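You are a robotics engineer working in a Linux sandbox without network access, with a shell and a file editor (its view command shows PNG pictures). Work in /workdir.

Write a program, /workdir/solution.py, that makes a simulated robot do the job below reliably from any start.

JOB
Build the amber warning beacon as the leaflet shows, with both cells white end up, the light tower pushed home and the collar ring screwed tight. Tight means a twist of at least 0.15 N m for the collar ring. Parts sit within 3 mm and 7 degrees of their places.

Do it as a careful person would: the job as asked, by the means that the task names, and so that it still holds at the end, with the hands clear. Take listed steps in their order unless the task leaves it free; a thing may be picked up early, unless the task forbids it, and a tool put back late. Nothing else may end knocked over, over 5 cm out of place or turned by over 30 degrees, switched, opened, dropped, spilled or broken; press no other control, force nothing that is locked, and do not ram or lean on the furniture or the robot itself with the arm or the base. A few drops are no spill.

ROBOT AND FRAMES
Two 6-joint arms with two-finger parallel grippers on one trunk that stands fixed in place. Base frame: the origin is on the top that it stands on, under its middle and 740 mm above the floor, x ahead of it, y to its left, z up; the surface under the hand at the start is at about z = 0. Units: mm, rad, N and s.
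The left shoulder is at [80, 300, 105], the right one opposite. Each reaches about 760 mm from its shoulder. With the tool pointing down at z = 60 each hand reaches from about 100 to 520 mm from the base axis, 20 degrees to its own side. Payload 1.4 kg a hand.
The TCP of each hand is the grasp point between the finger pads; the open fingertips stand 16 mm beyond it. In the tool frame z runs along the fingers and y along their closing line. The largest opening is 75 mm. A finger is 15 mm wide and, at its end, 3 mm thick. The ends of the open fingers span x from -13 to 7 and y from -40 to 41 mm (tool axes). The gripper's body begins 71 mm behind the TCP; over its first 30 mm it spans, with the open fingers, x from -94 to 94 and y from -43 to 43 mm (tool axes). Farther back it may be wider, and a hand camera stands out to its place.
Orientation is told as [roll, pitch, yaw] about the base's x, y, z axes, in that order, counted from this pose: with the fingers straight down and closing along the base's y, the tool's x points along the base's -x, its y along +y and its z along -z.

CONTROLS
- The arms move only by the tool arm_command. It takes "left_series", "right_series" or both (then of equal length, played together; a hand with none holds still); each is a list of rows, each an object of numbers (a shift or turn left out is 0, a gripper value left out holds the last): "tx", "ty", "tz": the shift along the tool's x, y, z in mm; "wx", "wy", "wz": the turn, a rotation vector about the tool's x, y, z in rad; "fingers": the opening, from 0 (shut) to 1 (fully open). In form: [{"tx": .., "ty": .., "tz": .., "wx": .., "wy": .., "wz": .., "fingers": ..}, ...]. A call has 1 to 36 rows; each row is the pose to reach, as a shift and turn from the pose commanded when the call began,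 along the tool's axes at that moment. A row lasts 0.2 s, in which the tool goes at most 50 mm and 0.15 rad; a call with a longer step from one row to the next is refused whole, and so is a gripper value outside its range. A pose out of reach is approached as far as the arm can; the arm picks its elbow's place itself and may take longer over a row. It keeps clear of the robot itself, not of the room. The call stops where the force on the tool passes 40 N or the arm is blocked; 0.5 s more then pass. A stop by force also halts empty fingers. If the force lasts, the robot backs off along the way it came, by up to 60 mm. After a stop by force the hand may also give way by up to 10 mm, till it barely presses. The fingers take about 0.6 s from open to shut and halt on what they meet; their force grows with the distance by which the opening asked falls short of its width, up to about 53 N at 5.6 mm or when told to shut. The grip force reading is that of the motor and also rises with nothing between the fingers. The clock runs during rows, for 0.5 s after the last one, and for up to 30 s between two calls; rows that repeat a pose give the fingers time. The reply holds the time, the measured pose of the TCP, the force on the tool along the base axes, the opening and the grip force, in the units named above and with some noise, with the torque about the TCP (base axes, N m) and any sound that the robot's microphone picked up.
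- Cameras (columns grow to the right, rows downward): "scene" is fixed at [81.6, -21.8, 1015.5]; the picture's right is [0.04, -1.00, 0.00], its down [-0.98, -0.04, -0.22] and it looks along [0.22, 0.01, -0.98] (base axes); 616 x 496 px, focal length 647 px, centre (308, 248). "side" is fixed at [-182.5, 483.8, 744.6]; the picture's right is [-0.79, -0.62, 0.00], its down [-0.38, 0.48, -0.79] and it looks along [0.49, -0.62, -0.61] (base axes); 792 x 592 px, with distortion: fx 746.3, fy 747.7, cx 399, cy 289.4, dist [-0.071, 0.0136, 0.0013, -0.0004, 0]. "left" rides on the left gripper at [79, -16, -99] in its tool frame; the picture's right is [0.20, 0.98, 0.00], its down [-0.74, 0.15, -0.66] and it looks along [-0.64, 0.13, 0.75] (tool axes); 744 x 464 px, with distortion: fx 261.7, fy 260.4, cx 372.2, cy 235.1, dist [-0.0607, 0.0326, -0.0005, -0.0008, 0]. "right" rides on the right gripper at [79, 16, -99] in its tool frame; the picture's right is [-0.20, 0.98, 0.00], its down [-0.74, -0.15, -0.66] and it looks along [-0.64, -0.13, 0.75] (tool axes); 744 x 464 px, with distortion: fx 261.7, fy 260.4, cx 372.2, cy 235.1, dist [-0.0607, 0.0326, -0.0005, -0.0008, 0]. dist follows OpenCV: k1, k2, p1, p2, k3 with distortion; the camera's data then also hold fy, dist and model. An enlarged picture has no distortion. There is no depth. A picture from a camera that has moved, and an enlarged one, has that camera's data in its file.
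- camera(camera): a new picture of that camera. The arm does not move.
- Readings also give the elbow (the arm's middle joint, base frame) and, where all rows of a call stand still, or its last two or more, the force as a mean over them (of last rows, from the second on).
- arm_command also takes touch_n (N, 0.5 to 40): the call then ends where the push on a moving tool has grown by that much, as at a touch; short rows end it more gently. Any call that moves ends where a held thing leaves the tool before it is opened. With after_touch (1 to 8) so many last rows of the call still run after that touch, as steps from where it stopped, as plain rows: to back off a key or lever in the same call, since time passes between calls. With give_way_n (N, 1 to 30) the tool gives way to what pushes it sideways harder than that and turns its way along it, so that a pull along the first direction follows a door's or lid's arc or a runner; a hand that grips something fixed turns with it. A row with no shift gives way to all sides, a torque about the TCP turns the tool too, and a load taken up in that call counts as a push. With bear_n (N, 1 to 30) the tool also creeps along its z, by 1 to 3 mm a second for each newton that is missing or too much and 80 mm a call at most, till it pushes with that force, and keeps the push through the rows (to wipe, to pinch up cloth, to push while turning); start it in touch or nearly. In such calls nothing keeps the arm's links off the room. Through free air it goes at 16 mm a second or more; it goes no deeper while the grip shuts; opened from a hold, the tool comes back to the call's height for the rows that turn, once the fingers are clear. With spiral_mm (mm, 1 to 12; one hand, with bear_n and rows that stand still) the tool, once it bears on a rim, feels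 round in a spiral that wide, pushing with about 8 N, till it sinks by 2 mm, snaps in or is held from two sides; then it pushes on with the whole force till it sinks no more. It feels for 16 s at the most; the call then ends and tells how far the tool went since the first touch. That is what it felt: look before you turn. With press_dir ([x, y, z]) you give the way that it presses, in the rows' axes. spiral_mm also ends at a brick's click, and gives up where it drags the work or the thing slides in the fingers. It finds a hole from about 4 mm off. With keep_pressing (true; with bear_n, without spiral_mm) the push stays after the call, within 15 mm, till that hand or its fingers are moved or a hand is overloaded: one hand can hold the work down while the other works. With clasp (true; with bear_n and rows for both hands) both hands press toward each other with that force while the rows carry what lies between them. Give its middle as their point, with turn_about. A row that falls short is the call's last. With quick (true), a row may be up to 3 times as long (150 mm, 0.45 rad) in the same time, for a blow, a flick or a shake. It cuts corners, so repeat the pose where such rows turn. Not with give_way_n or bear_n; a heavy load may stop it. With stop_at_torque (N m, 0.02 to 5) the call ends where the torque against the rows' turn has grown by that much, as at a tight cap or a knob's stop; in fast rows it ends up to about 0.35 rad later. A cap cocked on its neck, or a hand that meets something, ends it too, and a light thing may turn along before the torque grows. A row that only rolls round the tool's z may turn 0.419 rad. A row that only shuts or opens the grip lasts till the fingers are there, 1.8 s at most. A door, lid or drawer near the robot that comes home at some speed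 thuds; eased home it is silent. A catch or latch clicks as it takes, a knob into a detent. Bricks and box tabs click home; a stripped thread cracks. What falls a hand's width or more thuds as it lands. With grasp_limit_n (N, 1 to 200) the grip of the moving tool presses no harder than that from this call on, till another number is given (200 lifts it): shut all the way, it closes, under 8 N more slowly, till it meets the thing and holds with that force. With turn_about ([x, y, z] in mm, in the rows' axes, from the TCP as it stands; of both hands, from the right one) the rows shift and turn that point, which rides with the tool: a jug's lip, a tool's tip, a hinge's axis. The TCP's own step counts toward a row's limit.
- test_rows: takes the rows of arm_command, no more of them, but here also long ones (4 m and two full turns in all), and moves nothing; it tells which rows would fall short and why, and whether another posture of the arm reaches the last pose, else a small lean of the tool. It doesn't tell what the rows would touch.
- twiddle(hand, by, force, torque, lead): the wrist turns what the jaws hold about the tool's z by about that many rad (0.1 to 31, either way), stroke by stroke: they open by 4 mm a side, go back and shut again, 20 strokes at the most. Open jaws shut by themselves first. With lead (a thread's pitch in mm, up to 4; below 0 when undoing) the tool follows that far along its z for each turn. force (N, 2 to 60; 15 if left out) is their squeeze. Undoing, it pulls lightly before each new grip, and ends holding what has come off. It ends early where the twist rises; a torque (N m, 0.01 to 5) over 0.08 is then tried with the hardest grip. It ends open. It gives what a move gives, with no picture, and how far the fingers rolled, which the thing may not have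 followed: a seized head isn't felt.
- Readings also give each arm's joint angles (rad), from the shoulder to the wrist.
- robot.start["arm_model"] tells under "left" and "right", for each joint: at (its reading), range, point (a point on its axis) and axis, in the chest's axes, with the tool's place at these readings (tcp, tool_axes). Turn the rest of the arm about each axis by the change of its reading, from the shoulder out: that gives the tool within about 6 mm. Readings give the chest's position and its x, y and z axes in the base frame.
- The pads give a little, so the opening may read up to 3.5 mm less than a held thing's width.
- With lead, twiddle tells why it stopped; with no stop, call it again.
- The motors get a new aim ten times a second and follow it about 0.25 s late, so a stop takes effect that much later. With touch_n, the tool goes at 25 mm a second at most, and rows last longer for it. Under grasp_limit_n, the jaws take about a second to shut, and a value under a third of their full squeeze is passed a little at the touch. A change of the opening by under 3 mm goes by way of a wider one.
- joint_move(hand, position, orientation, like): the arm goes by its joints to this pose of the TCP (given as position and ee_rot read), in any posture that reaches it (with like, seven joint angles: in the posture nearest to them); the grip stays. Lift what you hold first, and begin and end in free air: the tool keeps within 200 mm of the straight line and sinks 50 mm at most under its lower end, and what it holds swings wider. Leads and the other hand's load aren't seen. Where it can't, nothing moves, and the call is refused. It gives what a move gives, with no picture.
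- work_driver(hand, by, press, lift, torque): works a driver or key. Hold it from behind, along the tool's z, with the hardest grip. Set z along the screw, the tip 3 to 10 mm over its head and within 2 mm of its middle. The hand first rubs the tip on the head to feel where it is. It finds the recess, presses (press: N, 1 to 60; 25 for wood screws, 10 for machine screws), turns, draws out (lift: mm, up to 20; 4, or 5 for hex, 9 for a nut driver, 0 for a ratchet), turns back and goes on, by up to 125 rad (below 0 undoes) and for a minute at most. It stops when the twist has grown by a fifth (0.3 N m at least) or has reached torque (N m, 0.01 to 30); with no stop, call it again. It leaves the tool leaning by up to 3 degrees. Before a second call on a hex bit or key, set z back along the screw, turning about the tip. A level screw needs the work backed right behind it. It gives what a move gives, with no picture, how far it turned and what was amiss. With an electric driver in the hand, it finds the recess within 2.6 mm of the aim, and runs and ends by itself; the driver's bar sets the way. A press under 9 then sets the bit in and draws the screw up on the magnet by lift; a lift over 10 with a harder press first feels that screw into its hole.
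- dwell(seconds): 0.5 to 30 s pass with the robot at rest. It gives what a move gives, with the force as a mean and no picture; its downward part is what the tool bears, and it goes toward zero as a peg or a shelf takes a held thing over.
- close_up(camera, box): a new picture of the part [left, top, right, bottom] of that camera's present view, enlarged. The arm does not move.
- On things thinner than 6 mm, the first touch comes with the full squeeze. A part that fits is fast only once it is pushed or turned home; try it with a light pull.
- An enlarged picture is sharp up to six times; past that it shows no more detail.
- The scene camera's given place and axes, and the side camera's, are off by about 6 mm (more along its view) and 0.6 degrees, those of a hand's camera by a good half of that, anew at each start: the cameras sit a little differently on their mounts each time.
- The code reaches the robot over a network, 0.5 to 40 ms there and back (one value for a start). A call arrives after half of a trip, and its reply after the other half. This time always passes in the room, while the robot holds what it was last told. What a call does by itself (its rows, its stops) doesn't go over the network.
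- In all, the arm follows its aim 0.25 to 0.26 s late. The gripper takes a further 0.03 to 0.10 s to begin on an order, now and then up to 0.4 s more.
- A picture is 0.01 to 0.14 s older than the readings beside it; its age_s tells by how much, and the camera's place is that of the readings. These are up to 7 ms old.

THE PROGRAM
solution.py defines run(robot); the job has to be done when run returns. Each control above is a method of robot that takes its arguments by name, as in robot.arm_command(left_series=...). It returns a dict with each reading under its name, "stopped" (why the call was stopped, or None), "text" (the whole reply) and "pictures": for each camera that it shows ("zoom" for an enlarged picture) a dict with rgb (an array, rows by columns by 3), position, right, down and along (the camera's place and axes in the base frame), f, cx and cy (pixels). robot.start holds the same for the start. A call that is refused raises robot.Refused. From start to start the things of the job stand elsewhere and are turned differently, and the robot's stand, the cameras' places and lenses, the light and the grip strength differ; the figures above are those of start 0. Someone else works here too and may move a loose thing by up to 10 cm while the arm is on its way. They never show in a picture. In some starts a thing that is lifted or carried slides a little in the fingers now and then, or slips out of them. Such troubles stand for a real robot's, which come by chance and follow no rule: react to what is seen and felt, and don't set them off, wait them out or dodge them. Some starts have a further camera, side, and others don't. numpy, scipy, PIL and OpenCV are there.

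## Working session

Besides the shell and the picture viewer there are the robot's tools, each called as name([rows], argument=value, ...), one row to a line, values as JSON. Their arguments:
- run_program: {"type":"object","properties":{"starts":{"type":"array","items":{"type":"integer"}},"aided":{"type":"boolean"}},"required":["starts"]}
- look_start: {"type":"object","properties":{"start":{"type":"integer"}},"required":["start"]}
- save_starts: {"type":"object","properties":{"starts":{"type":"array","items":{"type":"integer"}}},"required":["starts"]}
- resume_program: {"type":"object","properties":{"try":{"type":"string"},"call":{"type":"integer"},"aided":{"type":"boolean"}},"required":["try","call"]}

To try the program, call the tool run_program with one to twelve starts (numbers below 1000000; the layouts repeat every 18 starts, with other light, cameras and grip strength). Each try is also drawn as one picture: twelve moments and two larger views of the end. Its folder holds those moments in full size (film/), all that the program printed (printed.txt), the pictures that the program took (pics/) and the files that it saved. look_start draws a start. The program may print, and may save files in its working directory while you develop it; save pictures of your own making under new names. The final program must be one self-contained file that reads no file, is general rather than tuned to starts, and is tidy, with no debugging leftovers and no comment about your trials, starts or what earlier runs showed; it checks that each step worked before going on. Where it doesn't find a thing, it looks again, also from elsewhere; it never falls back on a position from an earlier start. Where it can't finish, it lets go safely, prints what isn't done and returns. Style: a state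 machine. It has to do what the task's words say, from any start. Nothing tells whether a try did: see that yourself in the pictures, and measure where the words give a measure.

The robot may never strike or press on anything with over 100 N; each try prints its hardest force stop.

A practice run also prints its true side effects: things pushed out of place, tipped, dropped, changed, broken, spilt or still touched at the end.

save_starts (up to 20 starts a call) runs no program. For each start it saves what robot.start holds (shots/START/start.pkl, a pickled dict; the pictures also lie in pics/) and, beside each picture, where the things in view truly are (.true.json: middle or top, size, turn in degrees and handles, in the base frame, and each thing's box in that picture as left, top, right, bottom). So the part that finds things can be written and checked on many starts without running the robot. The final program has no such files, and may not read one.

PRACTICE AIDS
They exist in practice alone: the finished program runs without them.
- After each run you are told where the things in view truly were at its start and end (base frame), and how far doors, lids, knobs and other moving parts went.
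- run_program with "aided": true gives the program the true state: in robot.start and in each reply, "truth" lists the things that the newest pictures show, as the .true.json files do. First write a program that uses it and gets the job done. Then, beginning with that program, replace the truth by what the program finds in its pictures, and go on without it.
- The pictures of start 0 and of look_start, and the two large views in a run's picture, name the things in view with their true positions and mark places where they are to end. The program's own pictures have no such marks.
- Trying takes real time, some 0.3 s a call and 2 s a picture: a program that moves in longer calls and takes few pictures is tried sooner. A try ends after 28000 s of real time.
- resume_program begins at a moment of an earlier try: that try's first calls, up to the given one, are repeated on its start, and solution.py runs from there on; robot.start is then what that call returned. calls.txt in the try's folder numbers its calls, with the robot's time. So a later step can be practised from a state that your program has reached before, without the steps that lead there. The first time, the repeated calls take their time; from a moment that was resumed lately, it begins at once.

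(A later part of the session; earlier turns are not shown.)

```bash
cd /workdir && cat src/45_survey.py src/35_calib.py
```

```text
# ---------------------------------------------------------------- finding things on the table

TILE_SCALE, TILE_BORDER, PATCH = 1.8, 45.0, 48.0
SURE, LIKELY = 0.33, 0.14
LOOKOUTS = ((50, 260), (0, 170), (95, 190), (-35, 190))
# Large things are sought first, so that less of the table is left to search for the small ones.
SEARCH_ORDER = {"seal": 25, "base": 30, "collar": 29, "lens": 25, "board": 18, "cell": 9, "tower": 11}
POLE = np.array([(-0.12 * z, 0, z, 50 if z < 120 else 30) for z in range(0, 500, 25)])
WORK_AREA = (GRID[..., 0] > 0) & (GRID[..., 0] < 580) & (GRID[..., 1] < 400)


def surfaces(view):
    """Marks the pixels that show the green mat, and those that show something pale. The brightest things in a
    fixed camera's view are white, which tells its colour cast."""
    logs = np.log(cv2.GaussianBlur(view.rgb, (0, 0), 0.7) + 4)
    darkest = logs.min(-1)
    logs -= np.median(logs[darkest >= np.percentile(darkest, 96)], 0)
    green, blue, light = logs @ [-0.75, 1, -0.25], logs @ [0, -1, 1], logs.mean(-1)
    likely = (green >= np.percentile(green, 88)) & (light >= np.percentile(light, 15))
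    green, light = green / np.median(green[likely]), light - np.median(light[likely])
    mat = (green > 0.5) & (light > -0.8) & (blue < 0.15)
    return mat, ~mat & (light > -0.5) & (green > -0.3) & (np.ptp(logs, axis=-1) < 0.25)


def shadow_of(view, spheres):
    """Marks the pixels that these spheres cover."""
    image = np.zeros(view.size[::-1], np.uint8)
    for centre, radius in zip(spheres[:, :3], spheres[:, 3]):
        if apply(inverse(view.pose), centre)[2] > 2 * radius:
            cv2.circle(image, view.project(centre).astype(int).tolist(), int(radius * view.scale(centre)) + 1, 1, -1)
    return image > 0


def on_grid(view, mask):
    """A mask of pixels as it falls on the table's grid."""
    pixels = view.project(GRID)
    return (view.read(mask.astype(np.float32), pixels) > 0.5) & view.holds(pixels, 1)


def block(*sides):
    return np.ones([int(side / CELL) | 1 for side in sides], bool)


def covered_by(view, part, spare):
    """Marks the cells that a part covers in a view, with `spare` mm around them."""
    image = np.zeros(view.size[::-1], np.uint8)
    points = np.vstack([part.points, part.points * [1, 1, 0]])
    cv2.fillConvexPoly(image, cv2.convexHull(view.project(points).astype(np.int32)), 1)
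    return ndimage.binary_dilation(on_grid(view, image), block(2 * spare, 2 * spare))


def patches(marked):
    """The middles of the squares of the work area in which cells are marked."""
    marked = ndimage.binary_fill_holes(ndimage.binary_opening(marked, np.ones((2, 2)))) & WORK_AREA
    squares = np.unique(np.floor(GRID[marked] / PATCH), axis=0)
    return (squares + [0.5, 0.5, 0]) * PATCH


def tiles(view, places):
    """Boxes in a view whose enlarged pictures show all of these places, each with the places that it serves."""
    pixels, scales = view.project(places + 15 * UP), np.array([view.scale(place) for place in places])
    waiting = view.holds(pixels) & (scales > TILE_SCALE / 6)
    while waiting.any():
        scale = np.median(scales[waiting])
        size, border = view.size * np.clip(scale / TILE_SCALE, 1 / 5.9, 1), TILE_BORDER * scale
        corners = np.array(list(itertools.product(*pixels[waiting].T))) - border
        offsets = pixels - corners[:, None]
        served = ((offsets > border - 1) & (offsets < np.maximum(size - border, border + 1))).all(-1) & waiting
        served = served[served.sum(1).argmax()]
        corner = np.clip((pixels[served].min(0) + pixels[served].max(0) - size) / 2, 0, view.size - size)
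        yield [*corner, *(corner + size)], places[served]
        waiting &= ~served


def posed(shape, posture, place, yaw):
    """The pose of a thing that rests in a posture with its middle over a place."""
    return upright(place, yaw) @ shifted(posture, -middle_of(shape, posture))


def detect(view, shape, posture, places, radius, step=30 * DEG):
    """The best fits of a thing in one posture within `radius` of these places, as (merit, pose)."""
    period = 2 * np.pi if tilt_of(posture) > 1 else shape.period
    yaws, spread, found = np.arange(0, max(period, step / 2), step), ROUGH * [0.3, 0.3, 3, 1, 1, 0.2], []
    for place in places:
        tries = [peak for yaw in yaws for peak in search(view, shape, posed(shape, posture, place, yaw), radius, 2.0)]
        found += sorted(tries, key=first, reverse=True)[:3]
    for score, pose in sorted(found, key=first, reverse=True)[:10]:
        if score > 0.25:
            result = fit(view, shape, fit(view, shape, pose, spread, 2.5).pose, spread, 1.2)
            yield result.quality * search(view, shape, result.pose, 0, 1.1)[0][0], levelled(pose, result.pose)


def levelled(resting, seen):
    """A resting pose, shifted and turned on the level to where a thing was seen."""
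    return nudged(resting, twist_to(resting, seen) * [1, 1, 0, 0, 0, 1])


class Chart:
    """What the fixed cameras have shown of each cell of the table: bare mat, something pale, or anything else."""

    def __init__(self, arms):
        self.arms = arms
        self.bare, self.pale, self.seen, self.explained = np.zeros((4, *GRID.shape[:2]), bool)

    def enter(self, view):
        """Enters a camera's whole view; gives the cells that the robot does not hide in it, and the bare ones."""
        feet = [[*arm.foot[:2], z, 50] for arm in self.arms for z in (30, 70, 110)]
        robot = np.vstack([POLE, feet, *(arm.outline(arm.joints) + [0, 0, 0, 16] for arm in self.arms)])
        clear = on_grid(view, ~shadow_of(view, robot))
        for arm in self.arms:
            clear &= FOOT_PLATE.distance(GRID - arm.foot * [1, 1, 0]) > 16
        bare, pale = (on_grid(view, mask) & clear for mask in surfaces(view))
        self.bare, self.pale, self.seen = self.bare | bare, self.pale | pale, self.seen | clear
        return clear, bare

    def beyond(self):
        """Marks the cells behind the line along which the mat ends in pale paper or wall."""
        x, y = GRID[:, 0, 0], GRID[0, :, 1]
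        bare = ndimage.binary_opening(self.bare, block(8, 8))

        def share(mask, start, length):
            return np.mean([np.roll(mask, -k, 0) for k in range(int(start / CELL), int((start + length) / CELL))], 0)

        ends = (share(bare, -12, 12) > 0.6) & (share(bare, 0, 90) == 0) & (share(self.pale, 0, 20) > 0.3)
        ends &= ((x > 300) & (x < x[-1] - 90))[:, None]
        known = ends.any(0) | bare[x > x[-1] - 110].any(0)
        known &= ndimage.uniform_filter1d(known.astype(float), 15) > 0.4
        if not known.any():
            return GRID[..., 0] > np.max(x[bare.any(1)], initial=400)
        limits = np.where(ends.any(0), x[ends.argmax(0)], x[-1] - 90)[known]
        limits = ndimage.median_filter(limits, 41, mode="nearest")
        sides = np.clip(np.searchsorted(y[known], y) + [[-1], [0]], 0, len(limits) - 1)
        return GRID[..., 0] >= ndimage.minimum_filter1d(limits[sides].min(0), 7)

    def wall(self):
        """How far to the right the mat is seen to reach."""
        bare = ndimage.binary_opening(self.bare & (GRID[..., 0] < 480), block(20, 20))
        return np.percentile(GRID[0, bare.argmax(1)[bare.any(1)], 1], 25) if bare.any() else -440.0

    def clutter(self):
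        """Marks the cells that are covered by something other than the things of the job."""
        return ndimage.binary_opening(self.seen & ~self.bare & ~self.explained & self.table(), block(12, 12))

    def table(self):
        return ~self.beyond() & (GRID[..., 1] > self.wall() + 20) & (GRID[..., 0] > 0)


class Survey:
    """Finds things anywhere on the table, and charts what else is there."""

    def __init__(self, link, world):
        self.link, self.world, self.chart = link, world, Chart(world.arms)
        self.cameras = [camera for camera in ("scene", "side") if camera in link.reply["pictures"]]
        self.refuted, self.finds, self.views = [], [], []

    def locate(self):
        """Looks for the lost things with the arm in one posture after another, until all are found. The first
        round uses the camera overhead, the second one the others."""
        arm, self.finds, self.views = self.world.arms[0], [], []
        open_cells = WORK_AREA.copy()
        for number, lookout in enumerate([None, *LOOKOUTS, *LOOKOUTS]):
            if lookout and not self.go(arm, arm.lookout(*lookout)):
                continue
            late = number > len(LOOKOUTS)
            for camera in self.cameras:
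                wide = View(self.link.camera(camera))
                clear, bare = self.chart.enter(wide)
                self.views.append(wide)
                if camera == "scene":
                    open_cells &= ~bare
                if (camera == "scene") != late:
                    self.scan(camera, wide, clear & ~bare, thorough=late)
            if late:
                self.scan(arm.side, View(self.link.camera(arm.side), arm.camera), open_cells, thorough=True)
            self.fence()
            if number and not self.lost():
                return
        self.assign(LIKELY)
        self.fence()

    def lost(self):
        return [part for part in self.world.parts if part.lost and part is not self.world.holder]

    def known(self):
        return [part for part in self.world.parts if not part.lost and not carried_by(part, self.lost())]

    def go(self, arm, q):
        load = arm.held and (arm.held.shape, arm.held.local)
        if self.world.room(arm, q, arm.opening, load) < 10:
            return False
        self.world.travel(arm, q)
        return True

    def scan(self, camera, wide, marked, thorough):
        """Searches the marked cells in enlarged pictures of one camera."""
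        marked = marked & self.chart.table()

        def unexplained():
            known = [part for part in self.known() if not thorough and part is not self.world.holder]
            return patches(marked & ~np.any([covered_by(wide, part, 6) for part in known] or [False], 0))

        if not self.lost():
            return
        zooms = [(View(self.link.close_up(camera, box), wide.pose), places) for box, places in tiles(wide, unexplained())]
        for kind in SEARCH_ORDER:
            for posture in POSTURES[kind][:None if thorough else 2]:
                if any(part.kind == kind for part in self.lost()):
                    left, shape = unexplained().tolist(), self.world.figure(self.world.part(kind))
                    for view, places in zooms:
                        places = [place for place in places if place.tolist() in left]
                        self.finds += [(merit, kind, pose, view)
                                       for merit, pose in detect(view, shape, posture, places, 0.72 * PATCH)]
                    self.assign(SURE)

    def assign(self, least):
        """Takes the best finds for the lost things, unless something else is known to be there."""
        for merit, kind, pose, view in sorted(self.finds, key=first, reverse=True):
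            part, place = next((part for part in self.lost() if part.kind == kind), None), middle_of(SHAPES[kind], pose)
            taken = [(other.middle, max(SEARCH_ORDER[kind], SEARCH_ORDER[other.kind]) + 14 * (other.kind == kind))
                     for other in self.world.parts if other.mark and not other.lost and other is not self.world.holder]
            taken += [(spot, 20) for refuted_kind, spot in self.refuted if refuted_kind == kind]
            if part and merit >= least and all(norm(place - spot) > gap for spot, gap in taken):
                part.rest(pose, ROUGH)

    def find_holder(self, seal):
        """Finds the holder under the seal ring, with the camera of the hand that is over it."""
        arm, holder = min(self.world.arms, key=lambda arm: norm(arm.pose[:3, 3] - seal.middle)), self.world.holder
        view = View(self.link.camera(arm.side), arm.camera, [arm.fingers, (seal.shape, seal.pose)])
        merit, pose = max(detect(view, holder.shape, frame(), [seal.middle], 6, 3 * DEG), key=first, default=(0, None))
        if merit > SURE:
            holder.rest(pose, ROUGH * [1, 1, 1, 1, 1, 0.04])
            self.fence()

    def fence(self):
        """Tells the world what to keep away from: the leaflets, the wall, and other things on the table."""
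        for view, part in itertools.product(self.views, self.known()):
            self.chart.explained |= covered_by(view, part, 14)
        self.world.obstacles = [Obstacle([Relief(self.chart.beyond(), 270, 22 * DEG)], margin=8),
                                Obstacle([Box((-900, -2000, 0), (1500, self.chart.wall(), 1500))], margin=15),
                                Obstacle([Relief(self.chart.clutter(), 75 if self.lost() else 50)], margin=4)]
# ---------------------------------------------------------------- calibration

POSE_NOISE = np.r_[[0.7] * 3, [0.25 * DEG] * 3]
UNKNOWN = np.r_[[40.0] * 3, [0.5] * 3]


def fit_noise(result, eye):
    """The covariance of a fitted pose. Its distance from the eye hangs on the exact size of its outline."""
    depth = np.r_[0.004 * (result.pose[:3, 3] - eye), 0, 0, 0]
    return 4 * np.linalg.inv(result.information + np.diag(UNKNOWN ** -2.0)) + np.outer(depth, depth)


class Landmark:
    """A thing for as long as it stays put: its best pose, and the first guess with its deviations."""

    def __init__(self, pose, spread):
        self.pose, self.guess, self.spread = pose, pose, np.asarray(spread, float)


class Calibration:
    """Finds the errors of both arms and the poses of landmarks from all that the hand cameras have seen."""

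    def __init__(self, arms):
        self.arms, self.sightings, self.landmarks = arms, [], []
        self.covariance = None
        self.solve()

    def add(self, arm, landmark, result):
        if landmark not in self.landmarks:
            self.landmarks.append(landmark)
        pose = arm.pose
        lever = np.eye(6)
        lever[:3, 3:] = -cross_matrix(result.pose[:3, 3] - pose[:3, 3])
        noise = fit_noise(result, arm.camera[:3, 3]) + (lever * POSE_NOISE ** 2) @ lever.T
        self.sightings.append((arm, arm.joints, inverse(arm.camera) @ result.pose, np.linalg.inv(noise), landmark))
        self.solve()

    def columns(self, item):
        if item in self.arms:
            return 18 * self.arms.index(item) + np.arange(18)
        return 18 * len(self.arms) + 6 * self.landmarks.index(item) + np.arange(6)

    def solve(self):
        for turn in range(4 if len(self.sightings) < 12 else 2):
            size = 18 * len(self.arms) + 6 * len(self.landmarks)
            normal, gradient = np.zeros((size, size)), np.zeros(size)

            def weigh(columns, jacobian, residual, weight):
                normal[np.ix_(columns, columns)] += jacobian.T @ weight @ jacobian
                gradient[columns] += jacobian.T @ weight @ residual

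            for arm in self.arms:
                weigh(self.columns(arm), np.eye(18), arm.errors, np.diag(ARM_ERRORS ** -2.0))
                tip = arm.pose_at(arm.home)[:3, 3]
                weigh(self.columns(arm), arm.error_jacobian(arm.home, tip)[:3], tip - arm.chain(arm.home)[0][:3, 3],
                      np.eye(3) / 7.0 ** 2)
            for mark in self.landmarks:
                weigh(self.columns(mark), np.eye(6), twist_to(mark.guess, mark.pose), np.diag(mark.spread ** -2.0))
            for index, (arm, q, seen, weight, mark) in enumerate(self.sightings):
                pose = arm.pose_at(q) @ arm.mount @ seen
                residual = twist_to(mark.pose, pose)
                fresh = turn == 0 and index == len(self.sightings) - 1
                trust = 1.0 if fresh else 1 / (1 + residual @ weight @ residual / 16)
                weigh(np.r_[self.columns(arm), self.columns(mark)],
                      np.hstack([arm.error_jacobian(q, pose[:3, 3]), -np.eye(6)]), residual, trust * weight)
            self.covariance = np.linalg.inv(normal)
            step = -self.covariance @ gradient
            for arm in self.arms:
                arm.errors = arm.errors + step[self.columns(arm)]
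            for mark in self.landmarks:
                mark.pose = nudged(mark.pose, step[self.columns(mark)])

    def doubt(self, arm, landmark):
        """The covariance of a landmark's pose as this arm's camera will see it now."""
        jacobian, columns = arm.error_jacobian(arm.joints, landmark.pose[:3, 3]), self.columns(arm)
        own = np.diag(4 * POSE_NOISE ** 2)
        if landmark in self.landmarks:
            jacobian, columns = np.hstack([jacobian, -np.eye(6)]), np.r_[columns, self.columns(landmark)]
        else:
            own = own + np.diag(landmark.spread ** 2)
        return jacobian @ self.covariance[np.ix_(columns, columns)] @ jacobian.T + own
```

```bash
cd /workdir && cat src/30_arm.py
```

```text
# ---------------------------------------------------------------- the arms

TOOL_DOWN = np.diag([-1.0, 1.0, -1.0])
UPPER_ARM, FOREARM, WRIST, HAND = 264.0, np.array([-60.0, 0, 245.0]), 74.0, np.array([44.0, 0, 166.2])
FULL_OPENING, FINGERTIP, MAX_ROWS, NO_LIMIT, MAX_LAG = 75.0, 16.0, 36, 200, 0.03
STIFFNESS = np.array([80.0, 80.0, 80.0, 10.0, 10.0, 10.0])
# Along a finger: z, the x of its slanting back edge, and its thickness. Its straight front edge is at x = 7.
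FINGER_Z = np.array([-76, -62, -52, -45, -33, -10, 16.0])
FINGER_BACK = np.array([-96, -94, -64, -56, -45, -27.5, -4.7])
FINGER_THICKNESS = np.array([27, 27, 24.5, 21.6, 16.7, 7.3, 2.9])
PEDESTAL = Tube(48, 0, 140)
# How far an arm may be off: six joint zeros, a shift and turn of its foot, a shift and turn of its tool.
ARM_ERRORS = np.r_[[3 * DEG] * 6, [15.0] * 3, [1.2 * DEG] * 3, [1.5] * 3, [0.4 * DEG] * 3]


class Fingers:
    """Both fingers at one opening, as a solid in the tool frame, grown by `margin`."""

    def __init__(self, opening, margin):
        self.opening, self.margin = opening, margin

    def distance(self, points):
        x, y, z = points[..., 0], np.abs(points[..., 1]) - self.opening / 2, points[..., 2]
        return np.max([x - 7, np.interp(z, FINGER_Z, FINGER_BACK) - x, -y, y - np.interp(z, FINGER_Z, FINGER_THICKNESS),
                       z - FINGERTIP], 0) - self.margin


def finger_shape(opening):
    edges = []
    for k in (-1, 1):
        def at(x, y, z):
            return x, k * (opening / 2 + y), z
        edges += [Line(at(7, 3.22, 14), at(7.2, 7.32, -9.5), "dark", (0, -k, 0)),
                  Line(at(7.2, 8.15, -12.5), at(7.5, 21.6, -45), "dark", (0, -k, 0)),
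                  Line(at(5.5, 0, 15.7), at(-3.2, 0, 15.7), "dark", -UP), Line(at(7, 1, 16), at(7, 1.8, 16), "dark", -UP),
                  Line(at(-6.2, 0, 14.3), at(-31, 0.86, -14), "dark", (1, 0, -0.5))]
    return Shape(edges, [Fingers(opening, -1.5)], np.pi)


@functools.lru_cache(None)
def hand_spheres(opening, side):
    """The gripper and its camera as rows of x, y, z and radius in the tool frame."""
    rows = []
    for z, k in itertools.product((16, 13, 10, 6, 2, -3, -10, -18, -26, -35, -45, -54, -62), (-1, 1)):
        back, thickness = np.interp(z, FINGER_Z, FINGER_BACK), np.interp(z, FINGER_Z, FINGER_THICKNESS)
        for x in np.linspace(back, 7, 2 + int((7 - back) / (3.0 if z > 0 else 9.0))):
            rows += [(x, k * (opening / 2 + y), z, 0) for y in (0, thickness)]
    wide = max(opening / 2 + 13, 30)
    rows += [(x, y, -85, 15) for x in np.linspace(-83, 0, 5) for y in np.linspace(-wide, wide, 5)]
    rows += [(-50, 0, -120, 44), (-44, 0, -160, 38), (87, 17 if side == "right" else -17, -108, 21)]
    rows += [(x, 0, -122, 16) for x in (5, 30, 55)]
    return np.array(rows, float)


def cross_matrix(v):
    return np.array([[0, -v[2], v[1]], [v[2], 0, -v[0]], [-v[1], v[0], 0]])


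class Arm:
    """One arm. Joint angles are as read; poses are true ones, as far as `errors` is calibrated."""

    def __init__(self, link, side):
        self.link, self.side = link, side
        start = link.reply
        model = start["arm_model"][side]
        self.foot = np.array(start["chest position"]) + [*model["point"][0][:2], 0]
        self.limits = np.array(model["range"])[[0, 1, 3, 4, 5, 6]]
        self.limits[4] -= np.pi / 2
        if side == "left":
            self.limits[0] = -self.limits[0, ::-1]
        self.errors = np.zeros(18)
        self.command, self.lag = self.reading, np.zeros(6)
        self.home = self.idle = self.joints
        self.picture = start["pictures"][side]
        self.mount = self.given_mount = inverse(self.reading) @ camera_pose(self.picture)
        self.held, self.calibrated, self.mount_fixes = None, False, []

    @property
    def reading(self):
        roll, pitch, yaw = self.link.reply[self.side + "_ee_rot"]
        turn = rot([0, 0, yaw]) @ rot([0, pitch, 0]) @ rot([roll, 0, 0])
        return frame(self.link.reply[self.side + "_position"], turn @ TOOL_DOWN)

    @property
    def joints(self):
        return self.solve(self.reading, strict=False)

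    @property
    def opening(self):
        return self.link.reply[self.side + "_width"]

    @property
    def grip_force(self):
        return self.link.reply[self.side + "_gripper_force"]

    @property
    def pose(self):
        return self.pose_at(self.joints)

    @property
    def camera(self):
        return self.pose @ self.mount

    @property
    def fingers(self):
        """The shape and pose of the fingers, which hide things from the hand's camera."""
        return Shape([], [Fingers(self.opening, 1.2)]), self.pose

    @property
    def handicap(self):
        """What it adds to the cost of a plan to use this arm."""
        return 0.0 if self.calibrated else 3.0

    def outline(self, q):
        """The arm at these joint angles, in a few spheres."""
        hand = hand_spheres(FULL_OPENING, self.side)[::4]
        return np.vstack([np.c_[apply(self.pose_at(q), hand[:, :3]), hand[:, 3] + 5], self.link_spheres(q)])

    def lookout(self, swing, radius):
        """The joint angles at which the hand points down from well above the table."""
        return self.solve(upright(self.foot * [1, 1, 0], swing * DEG) @ frame([radius, 0, 150], TOOL_DOWN))

    def chain(self, q):
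        """The ideal arm: its tool pose, and each joint's axis and a point on it."""
        x, y = np.eye(3)[:2]
        base = rot(UP * q[0])
        upper, fore, wrist = (base @ rot(y * angle) for angle in np.cumsum(q[1:4]))
        tool = wrist @ rot(x * q[4]) @ rot(UP * q[5])
        points = np.cumsum([self.foot, 20 * base[:, 0], UPPER_ARM * upper[:, 2], fore @ FOREARM, WRIST * wrist[:, 2],
                            0 * UP], 0)
        axes = np.array([UP, base[:, 1], base[:, 1], base[:, 1], wrist[:, 0], tool[:, 2]])
        return frame(points[5] + tool @ HAND, tool), axes, points

    def solve(self, pose, strict=True):
        """The ideal arm's joints for a tool pose; None where it is out of reach, if strict."""
        wrist = pose[:3, 3] - pose[:3, :3] @ HAND - self.foot
        swing = np.arctan2(wrist[1], wrist[0])
        local = rot(-UP * swing) @ pose[:3, :3]
        pitch = np.arctan2(local[0, 2], local[2, 2])
        out, high = np.hypot(*wrist[:2]) - 20 - WRIST * np.sin(pitch), wrist[2] - WRIST * np.cos(pitch)
        fore = norm(FOREARM)
        cosine = (out ** 2 + high ** 2 - UPPER_ARM ** 2 - fore ** 2) / (2 * UPPER_ARM * fore)
        if strict and abs(cosine) > 0.93:
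            return None
        bend = np.arccos(np.clip(cosine, -1, 1))
        shoulder = np.arctan2(out, high) - np.arctan2(fore * np.sin(bend), UPPER_ARM + fore * np.cos(bend))
        elbow = bend - np.arctan2(FOREARM[0], FOREARM[2])
        return np.array([swing, shoulder, elbow, wrapped(pitch - shoulder - elbow),
                         np.arcsin(np.clip(-local[1, 2], -1, 1)), np.arctan2(local[1, 0], local[1, 1])])

    def corrections(self):
        foot = nudged(frame(self.foot), self.errors[6:12]) @ frame(-self.foot)
        return foot, nudged(np.eye(4), self.errors[12:])

    def pose_at(self, q):
        foot, tool = self.corrections()
        return foot @ self.chain(q + self.errors[:6])[0] @ tool

    def joints_for(self, pose, margin=0.0):
        """The readings at which the tool truly has this pose, or None where that is beyond the arm."""
        foot, tool = self.corrections()
        true = self.solve(inverse(foot) @ pose @ inverse(tool))
        if true is None:
            return None
        q = true - self.errors[:6]
        return q if min(self.slack(q), self.slack(true)) >= margin else None

    def slack(self, q):
        return min((q - self.limits[:, 0]).min(), (self.limits[:, 1] - q).min())

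    def error_jacobian(self, q, point):
        """How a point that rides with the tool is shifted and turned by each of the arm's errors."""
        pose, axes, points = self.chain(q + self.errors[:6])
        blocks = [np.vstack([np.cross(axes, point - points).T, axes.T])]
        for turn, origin in ((np.eye(3), self.foot), (pose[:3, :3], pose[:3, 3])):
            blocks.append(np.block([[turn, -cross_matrix(point - origin) @ turn], [np.zeros((3, 3)), turn]]))
        return np.hstack(blocks)

    def link_spheres(self, q):
        """The upper arm, the elbow, the forearm and the wrist."""
        _, axes, points = self.chain(q + self.errors[:6])
        points = apply(self.corrections()[0], points)
        centres = [*np.linspace(points[1], points[2], 6)[1:], *np.linspace(points[2], points[3], 6)[1:],
                   (points[3] + points[4]) / 2 - 40 * axes[4], points[4] - 20 * axes[4], points[4] - 58 * axes[4]]
        return np.c_[centres, [42] * 4 + [64] + [42] * 4 + [52] + [42] * 3]

    def own_gap(self, q, opening):
        """The gap between the hand and the arm's own foot and upper arm, if these joint angles were the true ones."""
        pose, _, points = self.chain(q)
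        spheres = hand_spheres(round(opening), self.side)
        centres, upper = apply(pose, spheres[:, :3]), np.linspace(points[1], points[2], 6)[1:5]
        to_upper = np.linalg.norm(centres[:, None] - upper, axis=-1).min(1) - 34
        return float((np.minimum(to_upper, PEDESTAL.distance(centres - self.foot * [1, 1, 0])) - spheres[:, 3]).min())

    def effort(self, a, b, stride, swing):
        """How many rows it takes from one posture to another, at `stride` mm and `swing` rad a row."""
        poses = [self.chain(q)[0] for q in np.linspace(a, b, 5)]
        twists = np.array([twist_to(*pair) for pair in zip(poses, poses[1:])])
        return int(4 * max(np.linalg.norm(twists[:, :3], axis=1).max() / stride,
                           np.linalg.norm(twists[:, 3:], axis=1).max() / swing)) + 1

    @property
    def aim(self):
        """The posture that the arm was last told to take."""
        return self.solve(self.command, strict=False) + self.lag

    def play(self, path, fingers=None, adapt=True, **options):
        """Runs through these joint angles, a row each if it can, and tells why it was stopped, if it was. With
        `adapt`, most of what the arm falls short by is made up for in the next call."""
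        path = [q for a, b in zip([self.aim, *path], path) for q in np.linspace(a, b, self.effort(a, b, 46, 0.14) + 1)[1:]]
        for begin in range(0, len(path), MAX_ROWS):
            goals, rows = [self.chain(q - self.lag)[0] for q in path[begin:begin + MAX_ROWS]], []
            for goal in goals:
                step = inverse(self.command) @ goal
                rows.append(dict(zip(("tx", "ty", "tz", "wx", "wy", "wz"), map(float, (*step[:3, 3], *rotvec(step))))))
                if fingers is not None:
                    rows[-1]["fingers"] = float(np.clip(fingers / FULL_OPENING, 0, 1))
            reply = self.link.call("arm_command", **{self.side + "_series": rows}, **options)
            fell_short = "out of reach" in reply["text"]
            self.command = self.reading if reply["stopped"] or fell_short else goals[-1]
            if reply["stopped"] or "leant on" in reply["text"]:
                return reply["stopped"] or "it leant on something"
            if fell_short and np.abs(self.joints - path[:begin + MAX_ROWS][-1]).max() > 0.04:
                return "it fell short"
        if adapt and not fell_short:
            self.lag = np.clip(self.lag + 0.6 * np.clip(self.joints - path[-1], -0.02, 0.02), -MAX_LAG, MAX_LAG)
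        return None

    def sweep(self, waypoints, fingers=None):
        """Moves by the joints through these postures, at an easy pace."""
        path = [self.joints]
        for q in waypoints:
            path += list(np.linspace(path[-1], q, self.effort(path[-1], q, 30, 0.12) + 1)[1:])
        stopped = self.play(path[1:-1] + [path[-2] * 0.3 + path[-1] * 0.7, path[-1]], fingers)
        if stopped:
            raise Setback(f"the {self.side} arm did not get there: {stopped}")

    def straining(self, q, force, point, torque=0.0):
        """The aim at which the soft joints, held at `q`, push down on `point` and twist about the vertical."""
        _, axes, points = self.chain(q + self.errors[:6])
        levers = apply(inverse(self.corrections()[0]), point) - points
        return q + (np.cross(axes, levers) @ UP * -force / 1000 + axes @ UP * torque) / STIFFNESS

    def push(self, pose, force, point, rows=3):
        """Aims for a pose and, on top of that, pushes down on `point` with `force`."""
        q = self.joints_for(pose)
        if q is None or self.play([self.straining(q, force, point)] * rows, adapt=False):
            raise Setback(f"the {self.side} hand could not push")

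    def line(self, goal, step):
        """The postures along a straight way to a pose, `step` mm apart."""
        start = self.pose
        twist = twist_to(start, goal)
        count = int(max(norm(twist[:3]) / step, norm(twist[3:]) / 0.1)) + 1
        path = [self.joints_for(nudged(start, twist * (k + 1) / count)) for k in range(count)]
        if any(q is None for q in path):
            raise Setback(f"a pose is out of the {self.side} arm's reach")
        return path

    def glide(self, goal, step=12.0, tolerance=None, adapt=True):
        """Goes straight to a pose and, if a tolerance is given, corrects until it is that near. A thing that is only
        pinched, not held, may be reported as lost when it gives in the fingers; the move goes on then."""
        for _ in range(6):
            stopped = self.play(self.line(goal, step), adapt=adapt)
            if stopped and (self.held or "left the tool" not in stopped):
                raise Setback(f"the {self.side} hand did not get there: {stopped}")
            if not stopped and (tolerance is None or norm(twist_to(self.pose, goal)[:3]) < tolerance):
                return

    def stay(self, rows=1, fingers=None, **options):
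        return self.play([self.aim] * rows, fingers, adapt=False, **options)

    def open_to(self, opening):
        """Sets the fingers to an opening and waits for them."""
        for _ in range(3):
            if abs(self.opening - opening) > 1.2:
                self.stay(1, opening, grasp_limit_n=NO_LIMIT)

    def rise(self, height, step=12.0):
        """Draws the hand straight up, by as much of `height` as the arm can."""
        for share in (1.0, 0.75, 0.5, 0.25):
            goal = shifted(self.pose, UP * height * share)
            if self.joints_for(goal, DEG) is not None:
                return self.glide(goal, step)

    def snap(self, points, pad):
        """An enlarged picture of these points, with `pad` mm to spare around them."""
        wide = View(self.picture, self.camera)
        pixels, spare = wide.project(points), pad * wide.scale(points.mean(0))
        low, high = pixels.min(0) - spare, pixels.max(0) + spare
        size = wide.size * np.clip(((high - low) / wide.size).max(), 1 / 5.9, 1)
        corner = np.clip((low + high - size) / 2, 0, wide.size - size)
        return View(self.link.close_up(self.side, [*corner, *(corner + size)]), self.camera)

    def find_fingers(self):
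        """Corrects the camera's place on the hand by where it sees the open fingers."""
        shape, pose = finger_shape(self.opening), self.pose
        view = self.snap(apply(pose, shape.cloud[shape.cloud[:, 2] > -16]), 8)
        spread = np.r_[[5.0] * 3, [0.006] * 3]
        result = fit(view, shape, search(view, shape, pose, 9, 1.0)[0][1], spread, 3.0)
        result = fit(view, shape, result.pose, spread, 1.0)
        if result.quality > 0.55:
            self.mount_fixes.append(twist_to(self.given_mount, inverse(result.pose) @ self.camera))
            self.mount = nudged(self.given_mount, np.median(self.mount_fixes, 0))


class Link:
    """The way to the robot; keeps the newest readings."""

    def __init__(self, robot):
        self.robot, self.reply, self.sounds = robot, robot.start, []

    def call(self, control, **arguments):
        try:
            reply = getattr(self.robot, control)(**arguments)
        except self.robot.Refused as refusal:
            raise Setback(f"the robot refused a call: {refusal}") from refusal
        self.reply = {**self.reply, **reply}
        self.sounds += [line for line in reply["text"].splitlines() if line.startswith("heard")]
        return reply

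    def close_up(self, camera, box):
        return self.call("close_up", camera=camera, box=[int(edge) for edge in box])["pictures"]["zoom"]

    def camera(self, camera):
        return self.call("camera", camera=camera)["pictures"][camera]
```

```bash
cd /workdir && cat exp/dev.py exp/common.py exp/drop.py exp/e13.py exp/r1.py exp/a31.py
```

```text
# ---- practice hooks
import os, pickle, time, sys, traceback
from PIL import Image
np.set_printoptions(precision=2, suppress=True, linewidth=220)
LOG = open('log.txt', 'w'); DEV = dict(n=0, calls=0, t=0.0, views=[], link=None, rec=[])
os.makedirs('my', exist_ok=True)
class TooLong(Exception): pass
def log(*a): print('[%d %.0fs]' % (DEV['calls'], DEV['t']), *a, file=LOG, flush=True)
def tw(t): return '%s %s' % (np.asarray(t[:3]).round(2), (np.asarray(t[3:]) / DEG).round(1))
def ps(p): return '%s yaw %.1f tilt %.1f' % (p[:3, 3].round(1), yaw_of(p) / DEG, tilt_of(p) / DEG)
class Counting:
    def __init__(s, robot): s.robot = robot; s.start = robot.start; s.Refused = robot.Refused
    def __getattr__(s, name):
        f = getattr(s.robot, name)
        def call(**k):
            r = f(**k); DEV['calls'] += 1; DEV['t'] = r.get('time_s', DEV['t'])
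            if DEV['t'] > 1500: raise TooLong()
            if 'truth' in r: DEV['truth'] = r['truth']
            if name not in ('camera', 'close_up'):
                side = k.get('hand') or ('left' if 'left_series' in k else 'right')
                extra = {a: b for a, b in k.items() if not a.endswith('series')}
                txt = [l for l in r['text'].split('\n') if l and not l.startswith(('left_', 'right_', 'chest', 'time_s', 'truth', 'head pan')) and 'joints allow' not in l]
                log('  ', name[:3], side[0], len(k.get(side + '_series', [])), extra or '', 'F', r[side + '_force'], 'T', r[side + '_torque'], 'w', r[side + '_width'], r[side + '_gripper_force'], r['stopped'] or '', ' | '.join(txt)[:400])
            return r
        return call
def overlay(view, items, text):
    im = (255 * (view.rgb / 255) ** 0.7).astype(np.uint8).copy()
    for shape, pose, screens in items:
        view.screens = screens; t = Trace(view, shape, pose)
        if not len(t.chosen): continue
        sc = view.scale(pose[:3, 3]); g, s = find_edges(view, t, max(.3 * sc, 2))
        for p, gg, ss in zip(t.pixels, g, s):
            ok = abs(gg) < max(.22 * sc, 1.2) and ss > .12
            cv2.circle(im, tuple(int(round(v * 16)) for v in p), 18, (0, 255, 0) if ok else (255, 0, 255), -1, cv2.LINE_AA, 4)
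    cv2.putText(im, text, (4, im.shape[0] - 8), 0, .5, (255, 255, 0), 1, cv2.LINE_AA)
    return im
_find = find
def find(view, shape, pose, doubt):
    r = _find(view, shape, pose, doubt); kind = next((k for k, v in SHAPES.items() if v.edges[0] is shape.edges[0]), '?')
    DEV['views'].append((view, shape, r, list(view.screens), kind, pose, doubt))
    return r
_look = Hands.look
def look(self, arm, *parts, **k):
    DEV['views'] = []; q = arm.joints; tool = arm.pose; out = _look(self, arm, *parts, **k); V = DEV['views']
    name = '%03d_%s' % (DEV['calls'], '_'.join(p.kind for p in parts)); view = V[0][0]
    Image.fromarray(overlay(view, [(v[1], v[2].pose, v[3]) for v in V], name + ' ' + ' '.join('%.2f' % v[2].quality for v in V))).save('my/%s.jpg' % name, quality=85)
    DEV['rec'].append(dict(name=name, side=arm.side, q=q, tool=tool, opening=arm.opening, camera=view.pose, focal=view.focal, centre=view.centre, held=arm.held and arm.held.kind,
                           fits=[dict(kind=v[4], pose=v[2].pose, quality=v[2].quality, expected=v[5], doubt=v[6]) for v in V], world=[(p.kind, p.pose, p.fitted) for p in self.world.parts]))
    for v in V: log('look', v[4], 'q %.2f n %d' % (v[2].quality, v[2].count), 'moved', tw(twist_to(v[5], v[2].pose)), 'sd', np.sqrt(np.diag(v[6]))[:3].round(1), '->', ps(v[2].pose))
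    return out
Hands.look = look
def wrap(cls, name, show=None):
    f = getattr(cls, name)
    def g(self, *a, **k):
        log(name.upper(), *[getattr(x, 'kind', None) or getattr(x, 'side', None) or (x if isinstance(x, (int, float, str)) else '') for x in a])
        t0 = time.process_time(); r = f(self, *a, **k)
        if show: log(name, '=>', show(self, r), 'cpu %.1f' % (time.process_time() - t0))
        return r
    setattr(cls, name, g)
def dump(obj, tag):
    class P(pickle.Pickler):
        def persistent_id(s, o):
            if o is obj.hands.link: return ('link',)
            if isinstance(o, type) and o.__name__ in globals() and globals()[o.__name__] is o: return ('cls', o.__name__)
            if isinstance(o, Shape):
                for k, v in SHAPES.items():
                    if v is o: return ('shape', k)
    obj.saved_reply = {k: v for k, v in obj.hands.link.reply.items() if k != 'pictures'}
    keep = obj.survey.views, obj.survey.finds, obj.setback; obj.survey.views, obj.survey.finds, obj.setback = [], [], None
    with open('state_%d.pkl' % DEV['calls'], 'wb') as f: P(f).dump(obj)
    obj.survey.views, obj.survey.finds, obj.setback = keep
    log('STATE', DEV['calls'], tag)
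def undump(path, link):
    class U(pickle.Unpickler):
        def persistent_load(s, i): return link if i[0] == 'link' else globals()[i[1]] if i[0] == 'cls' else SHAPES[i[1]]
    DEV['calls'] = int(path.split('_')[-1][:-4])
    return U(open(path, 'rb')).load()
def shot(link, tag, P=None, half=40, cams=('side', 'scene')):
    for cam in cams:
        pic = link.camera(cam)
        if P is not None:
            v = View(pic); u = v.project(np.array(P, float)); h = max(half * v.scale(np.array(P, float)), v.size[1] / 12); w = h * v.size[0] / v.size[1]
            pic = link.close_up(cam, [u[0] - w, u[1] - h, u[0] + w, u[1] + h])
        Image.fromarray(pic['rgb']).save('my/%03d_%s_%s.png' % (DEV['calls'], tag, cam))
for n in ('pick', 'insert', 'align', 'put_down', 'inspect', 'calibrate', 'centre_seal', 'straddle'): wrap(Hands, n)
wrap(Hands, 'press_home', lambda s, r: r)
wrap(Arm, 'find_fingers', lambda s, r: (len(s.mount_fixes), s.mount_fixes and tw(s.mount_fixes[-1])))
wrap(Hands, 'unseat'); wrap(Planner, 'unseating', lambda s, r: showplan(r)); wrap(Hands, 'enter'); wrap(Hands, 'plug'); wrap(Hands, 'press_on')
def showplan(p): return p and (p.arm.side, np.round(p.grasp.family, 2).tolist(), 'skew %.0f' % (norm(twist_to(p.grasp.local, p.grasp.approach)[3:]) / DEG), p.release, p.spot is not None and ps(p.spot))
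wrap(Planner, 'direct', lambda s, r: (round(r[0], 2), showplan(r[1]))); wrap(Planner, 'staged', lambda s, r: showplan(r)); wrap(Planner, 'site', lambda s, r: showplan(r))
wrap(Screwing, 'height', lambda s, r: '%.1f turned %.0f' % (r, s.turned / DEG)); wrap(Screwing, 'tighten', lambda s, r: r)
_turn = Screwing.turn
def turn(self, yaws, press):
    r = _turn(self, yaws, press); log('turn %.0f press %.0f lag %.3f twist %.3f z %.1f' % (yaws[-1] / DEG, press, r, self.twist(r), self.arm.pose[2, 3])); return r
Screwing.turn = turn
_scan = Survey.scan
def scan(self, camera, wide, marked, thorough):
    t0 = time.process_time(); before = self.lost(); _scan(self, camera, wide, marked, thorough)
    if before: log('scan', camera, 'cpu %.0f' % (time.process_time() - t0), 'found', [(p.kind, *p.middle[:2].round().astype(int).tolist(), max([round(float(f[0]), 2) for f in self.finds if f[1] == p.kind and norm(middle_of(p.shape, f[2]) - p.middle) < 5], default=0)) for p in before if not p.lost], 'lost', [p.kind for p in self.world.parts if p.lost])
Survey.scan = scan
def state(name):
    f = getattr(Job, name)
    def g(self):
        if name in ('site', 'fetch', 'fit', 'screw', 'tighten', 'search', 'check', 'unseat', 'settle'): dump(self, name)
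        log('==', name.upper(), self.due and self.due.kind)
        try: return f(self)
        except Setback as e: log('!! SETBACK', name, e, '|', ' < '.join('%s:%d' % (fr.name, fr.lineno) for fr in traceback.extract_tb(e.__traceback__)[::-1][:4])); raise
    g.__name__ = name; setattr(Job, name, g)
for n in ('search', 'measure', 'site', 'fetch', 'set_aside', 'fit', 'check', 'screw', 'tighten', 'recover', 'finish', 'settle', 'unseat'): state(n)
_target = Hands.target
def target(self, arm, part):
    t = _target(self, arm, part); e = twist_to(t, part.pose); ax = unit((part.pose[:3, 3] - arm.camera[:3, 3]) * [1, 1, 0])
    log('  off %s away %.2f side %.2f h %.2f' % (part.kind, e[:3] @ ax, e[:3] @ np.cross(UP, ax), e[2]), (e[3:] / DEG).round(1)); return t
Hands.target = target
RESUME = None
def run(robot):
    try:
        if RESUME:
            job = undump(RESUME, Link(Counting(robot))); job.begin = job.decide
            job.hands.link.reply = {**job.saved_reply, **job.hands.link.reply}
        else: job = Job(Counting(robot))
        job.run()
    except Exception: log(traceback.format_exc()); print(traceback.format_exc()[-600:])
    pickle.dump(DEV['rec'], open('rec.pkl', 'wb')); log('END cpu %.0f' % time.process_time())
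import sys,os,glob,pickle,json,time
from PIL import Image
for f in sorted(glob.glob('/workdir/src/[0-8]*.py')): exec(compile(open(f).read(),f,'exec'))
np.set_printoptions(precision=2,suppress=True,linewidth=200)
def load(run):
    R=pickle.load(open(f'{run}/rec.pkl','rb'))
    for r in R: r['pic']=dict(r['cam'],rgb=np.array(Image.open(f"{run}/{r['file']}").convert('RGB')))
    return R
def draw(view,items,gamma=0.7,text=None):
    im=(255*(view.rgb/255)**gamma).astype(np.uint8).copy()
    for shape,pose in items:
        t=Trace(view,shape,pose)
        if not len(t.chosen): continue
        sc=view.scale(pose[:3,3]); g,s=find_edges(view,t,max(.3*sc,2))
        for p,gg,ss in zip(t.pixels,g,s):
            ok=abs(gg)<max(.22*sc,1.2) and ss>.12
            cv2.circle(im,tuple(int(round(v*16)) for v in p),18,(0,255,0) if ok else (255,0,255),-1,cv2.LINE_AA,4)
    if text: cv2.putText(im,text,(4,im.shape[0]-8),0,.5,(255,255,0),1,cv2.LINE_AA)
    return im
def sheet(ims,out,cols=2,w=None):
    if w: ims=[cv2.resize(i,(w,int(i.shape[0]*w/i.shape[1])),interpolation=cv2.INTER_AREA) for i in ims]
    H=max(i.shape[0] for i in ims);W=max(i.shape[1] for i in ims); M=np.zeros((H*((len(ims)+cols-1)//cols),W*cols,3),np.uint8)
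    for k,i in enumerate(ims): M[k//cols*H:k//cols*H+i.shape[0],k%cols*W:k%cols*W+i.shape[1]]=i
    Image.fromarray(M).save(out)
class FakeLink:
    def __init__(s,start=0): s.reply=pickle.load(open(f'/workdir/shots/{start}/start.pkl','rb'))
def state(path):
    link=FakeLink()
    class U(pickle.Unpickler):
        def persistent_load(s,i): return link if i[0]=='link' else globals()[i[1]] if i[0]=='cls' else SHAPES[i[1]]
    H=U(open(path,'rb')).load(); link.reply={**link.reply,**getattr(H,'saved_reply',{})}; return H
def ps(p): return '%s yaw %.1f tilt %.1f'%(p[:3,3].round(1),yaw_of(p)/DEG,tilt_of(p)/DEG)
def get(H,kind): return next(p for p in H.world.parts if p.kind==kind)
def recs(run):
    R=pickle.load(open(f'/workdir/runs/{run}/rec.pkl','rb')); J={}
    files=sorted(glob.glob(f'/workdir/runs/{run}/pics/*_zoom.json'),key=lambda f:int(os.path.basename(f).split('_')[0])); ds=[json.load(open(f)) for f in files]; i=0
    for r in R:
        for j in range(i,len(ds)):
            if abs(ds[j]['f']-r['focal'][0])<.06 and abs(ds[j]['cx']-.5-r['centre'][0])<.06 and abs(ds[j]['cy']-.5-r['centre'][1])<.06: r['file']=files[j][:-5]+'.png'; r['data']=ds[j]; i=j+1; break
    return [r for r in R if 'file' in r]
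def view_of(r,skip=()):
    v=View(dict(r['data'],rgb=np.array(Image.open(r['file']).convert('RGB'))),r['camera']); v.screens=[(Shape([],[Fingers(r['opening'],1.2)]),r['tool'])]; return v
# ---- practice hook: lets a carried part go in mid-travel
DROP=dict(on=False,rng=np.random.default_rng(int(os.getcwd().split('start')[-1])+int(os.getcwd().split('/')[-1][:3])*1000))
_call=Link.call
def call(self,control,**a):
    key=next((k for k in a if k.endswith('series')),None)
    if DROP['on'] and key and len(a[key])>=4:
        DROP['on']=False; rows=a[key]; side=key[:-7]; k=int(len(rows)*DROP['rng'].uniform(.35,.75))
        rows=[dict(r) for r in rows[:k+3]]
        for r in rows[k:]: r['fingers']=min(1,(self.reply[side+'_width']+9)/75)
        r=_call(self,control,**{**a,key:rows}); z=r[side+'_position'][2]
        r=_call(self,control,**{key:[dict(fingers=0.0)]*2})
        r['stopped']='the held thing left the tool (practice)'; log('DROPPED at tcp z',z); DROP['z']=z
        return r
    return _call(self,control,**a)
Link.call=call
TRUE={'base':'beacon base','cell':'blue cell','board':'round flasher board','tower':'light tower','seal':'seal ring','lens':'amber lens','collar':'collar ring'}
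def truth_of(link,kind,near):
    link.camera('scene'); T=DEV['truth']; T=T['things'] if isinstance(T,dict) else T
    T=[t for t in T if t['name']==TRUE[kind]]
    return min(T,key=lambda t:norm(np.array(t['centre'][:2])-near[:2]),default=None)
def run(robot):
    job=Job(Counting(robot)); H=job.hands; W=job.world; arm=H.arms[0]; link=H.link
    def fix():
        for _ in range(12):
            r=[p for p in W.parts if p.rough and not p.lost]
            if not r: return
            try: job.measure()
            except Setback as e: job.setback=e; job.recover()
    try:
        job.begin(); fix()
        for part in [W.parts[i] for i in (3,7,6,1,0)]:
            out=[part.kind]
            for n in range(3 if part.kind in('board','collar') else 2):
                try:
                    if part.lost: break
                    picks=H.planner.picks(part,[arm])
                    if not picks: out.append('nopick'); break
                    if part.kind=='base':
                        g=picks[0][2]; goal=over(H.planner.moved(part,H.planner.spots(part,part.middle+[0,-120,0])[0],0),HOVER,type('x',(),dict(local=inverse(g.local))))
                    else:
                        c,plan=H.planner.direct(part)
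                        if plan is None or plan.arm is not arm: out.append('noplan'); break
                        g=plan.grasp
                    H.pick(arm,part,g)
                    if part.kind!='base': goal=over(W.base.pose@plan.seat,HANDLING[part.kind].stops[0],part)
                    DROP['on']=True
                    try: W.travel(arm,goal)
                    except Setback as e:
                        if DROP['on']: DROP['on']=False; raise
                    foot=part.points[:,2].min(); mid=part.middle; job.dropped(arm,part); H.withdraw(arm)
                    job.survey.go(arm,arm.lookout(0 if mid[1]>-200 else 60,170))
                    t=truth_of(link,part.kind,mid)
                    if t is None: out.append('[h %.0f unseen]'%foot); part.lost=True; break
                    out.append('[h %.0f d %.0f tilt %d z %d]'%(foot,norm(np.array(t['centre'][:2])-mid[:2]),t['tilt'],t['centre'][2]))
                    part.rest(posed(part.shape,POSTURES[part.kind][0],np.array([*t['centre'][:2],0.]),t['yaw']*DEG),ROUGH)
                    if t['tilt']>8 or t['foot_top_z'][0]>4:
                        shot(link,part.kind,t['centre'],50,('scene',)); part.margin=11; dump(job,part.kind); break
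                    H.inspect(part)
                except Setback as e:
                    out.append('SETBACK %s'%e); job.setback=e; job.recover(); break
            log('RES',*out); print(*out)
    except Exception: log(traceback.format_exc()); print(traceback.format_exc()[-300:])
RESUME='/workdir/runs/036_start146/state_308.pkl'
Hands.pinched=49.0
_dec=Job.decide
def decide(self):
    if self.world.part('seal').fitted: shot(self.hands.link,'end',self.base.pose[:3,3]+[0,0,50],cams=('scene',)); return None
    return _dec(self)
Job.decide=decide
exec(open('/workdir/exp/common.py').read())
R=recs('046_start178'); ims=[]
r0=next(r for r in R if r['name'].startswith('265')); nominal=inverse(r0['tool'])@r0['fits'][0]['expected']
for name in ('265','267','283'):
    r=next(r for r in R if r['name'].startswith(name)); v=view_of(r); P=r['tool']@nominal; S=SHAPES['tower']; res=[]
    for dz in (-6,-4,-2,0,2,4,6):
        for rot_ in (-8,0,8):
            ax=r['tool'][:3,1]*rot_*DEG; top=apply(P,UP*23.6); G=shifted(frame(top,rot(ax))@frame(-top)@P,P[:3,2]*dz)
            f=fit(v,S,fit(v,S,G,turned:=np.diag(np.r_[[3.]*3,[.12]*3]**2),1.5).pose,turned,1.0)
            e=inverse(P)@f.pose; res.append((f.count,f.quality,e[:3,3].round(1),(rotvec(e)/DEG).round(1),f))
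    res.sort(key=lambda x:-x[0]); print(name,[x[:4] for x in res[:4]],sep='\n')
    ims+=[draw(v,[(S,P)],text=name+' nominal')[20:330,200:520],draw(v,[(S,res[0][4].pose)],text='best')[20:330,200:520]]
sheet([cv2.resize(i,None,fx=1.5,fy=1.5) for i in ims[::2]+ims[1::2]],'pics/m1.png',3)
```

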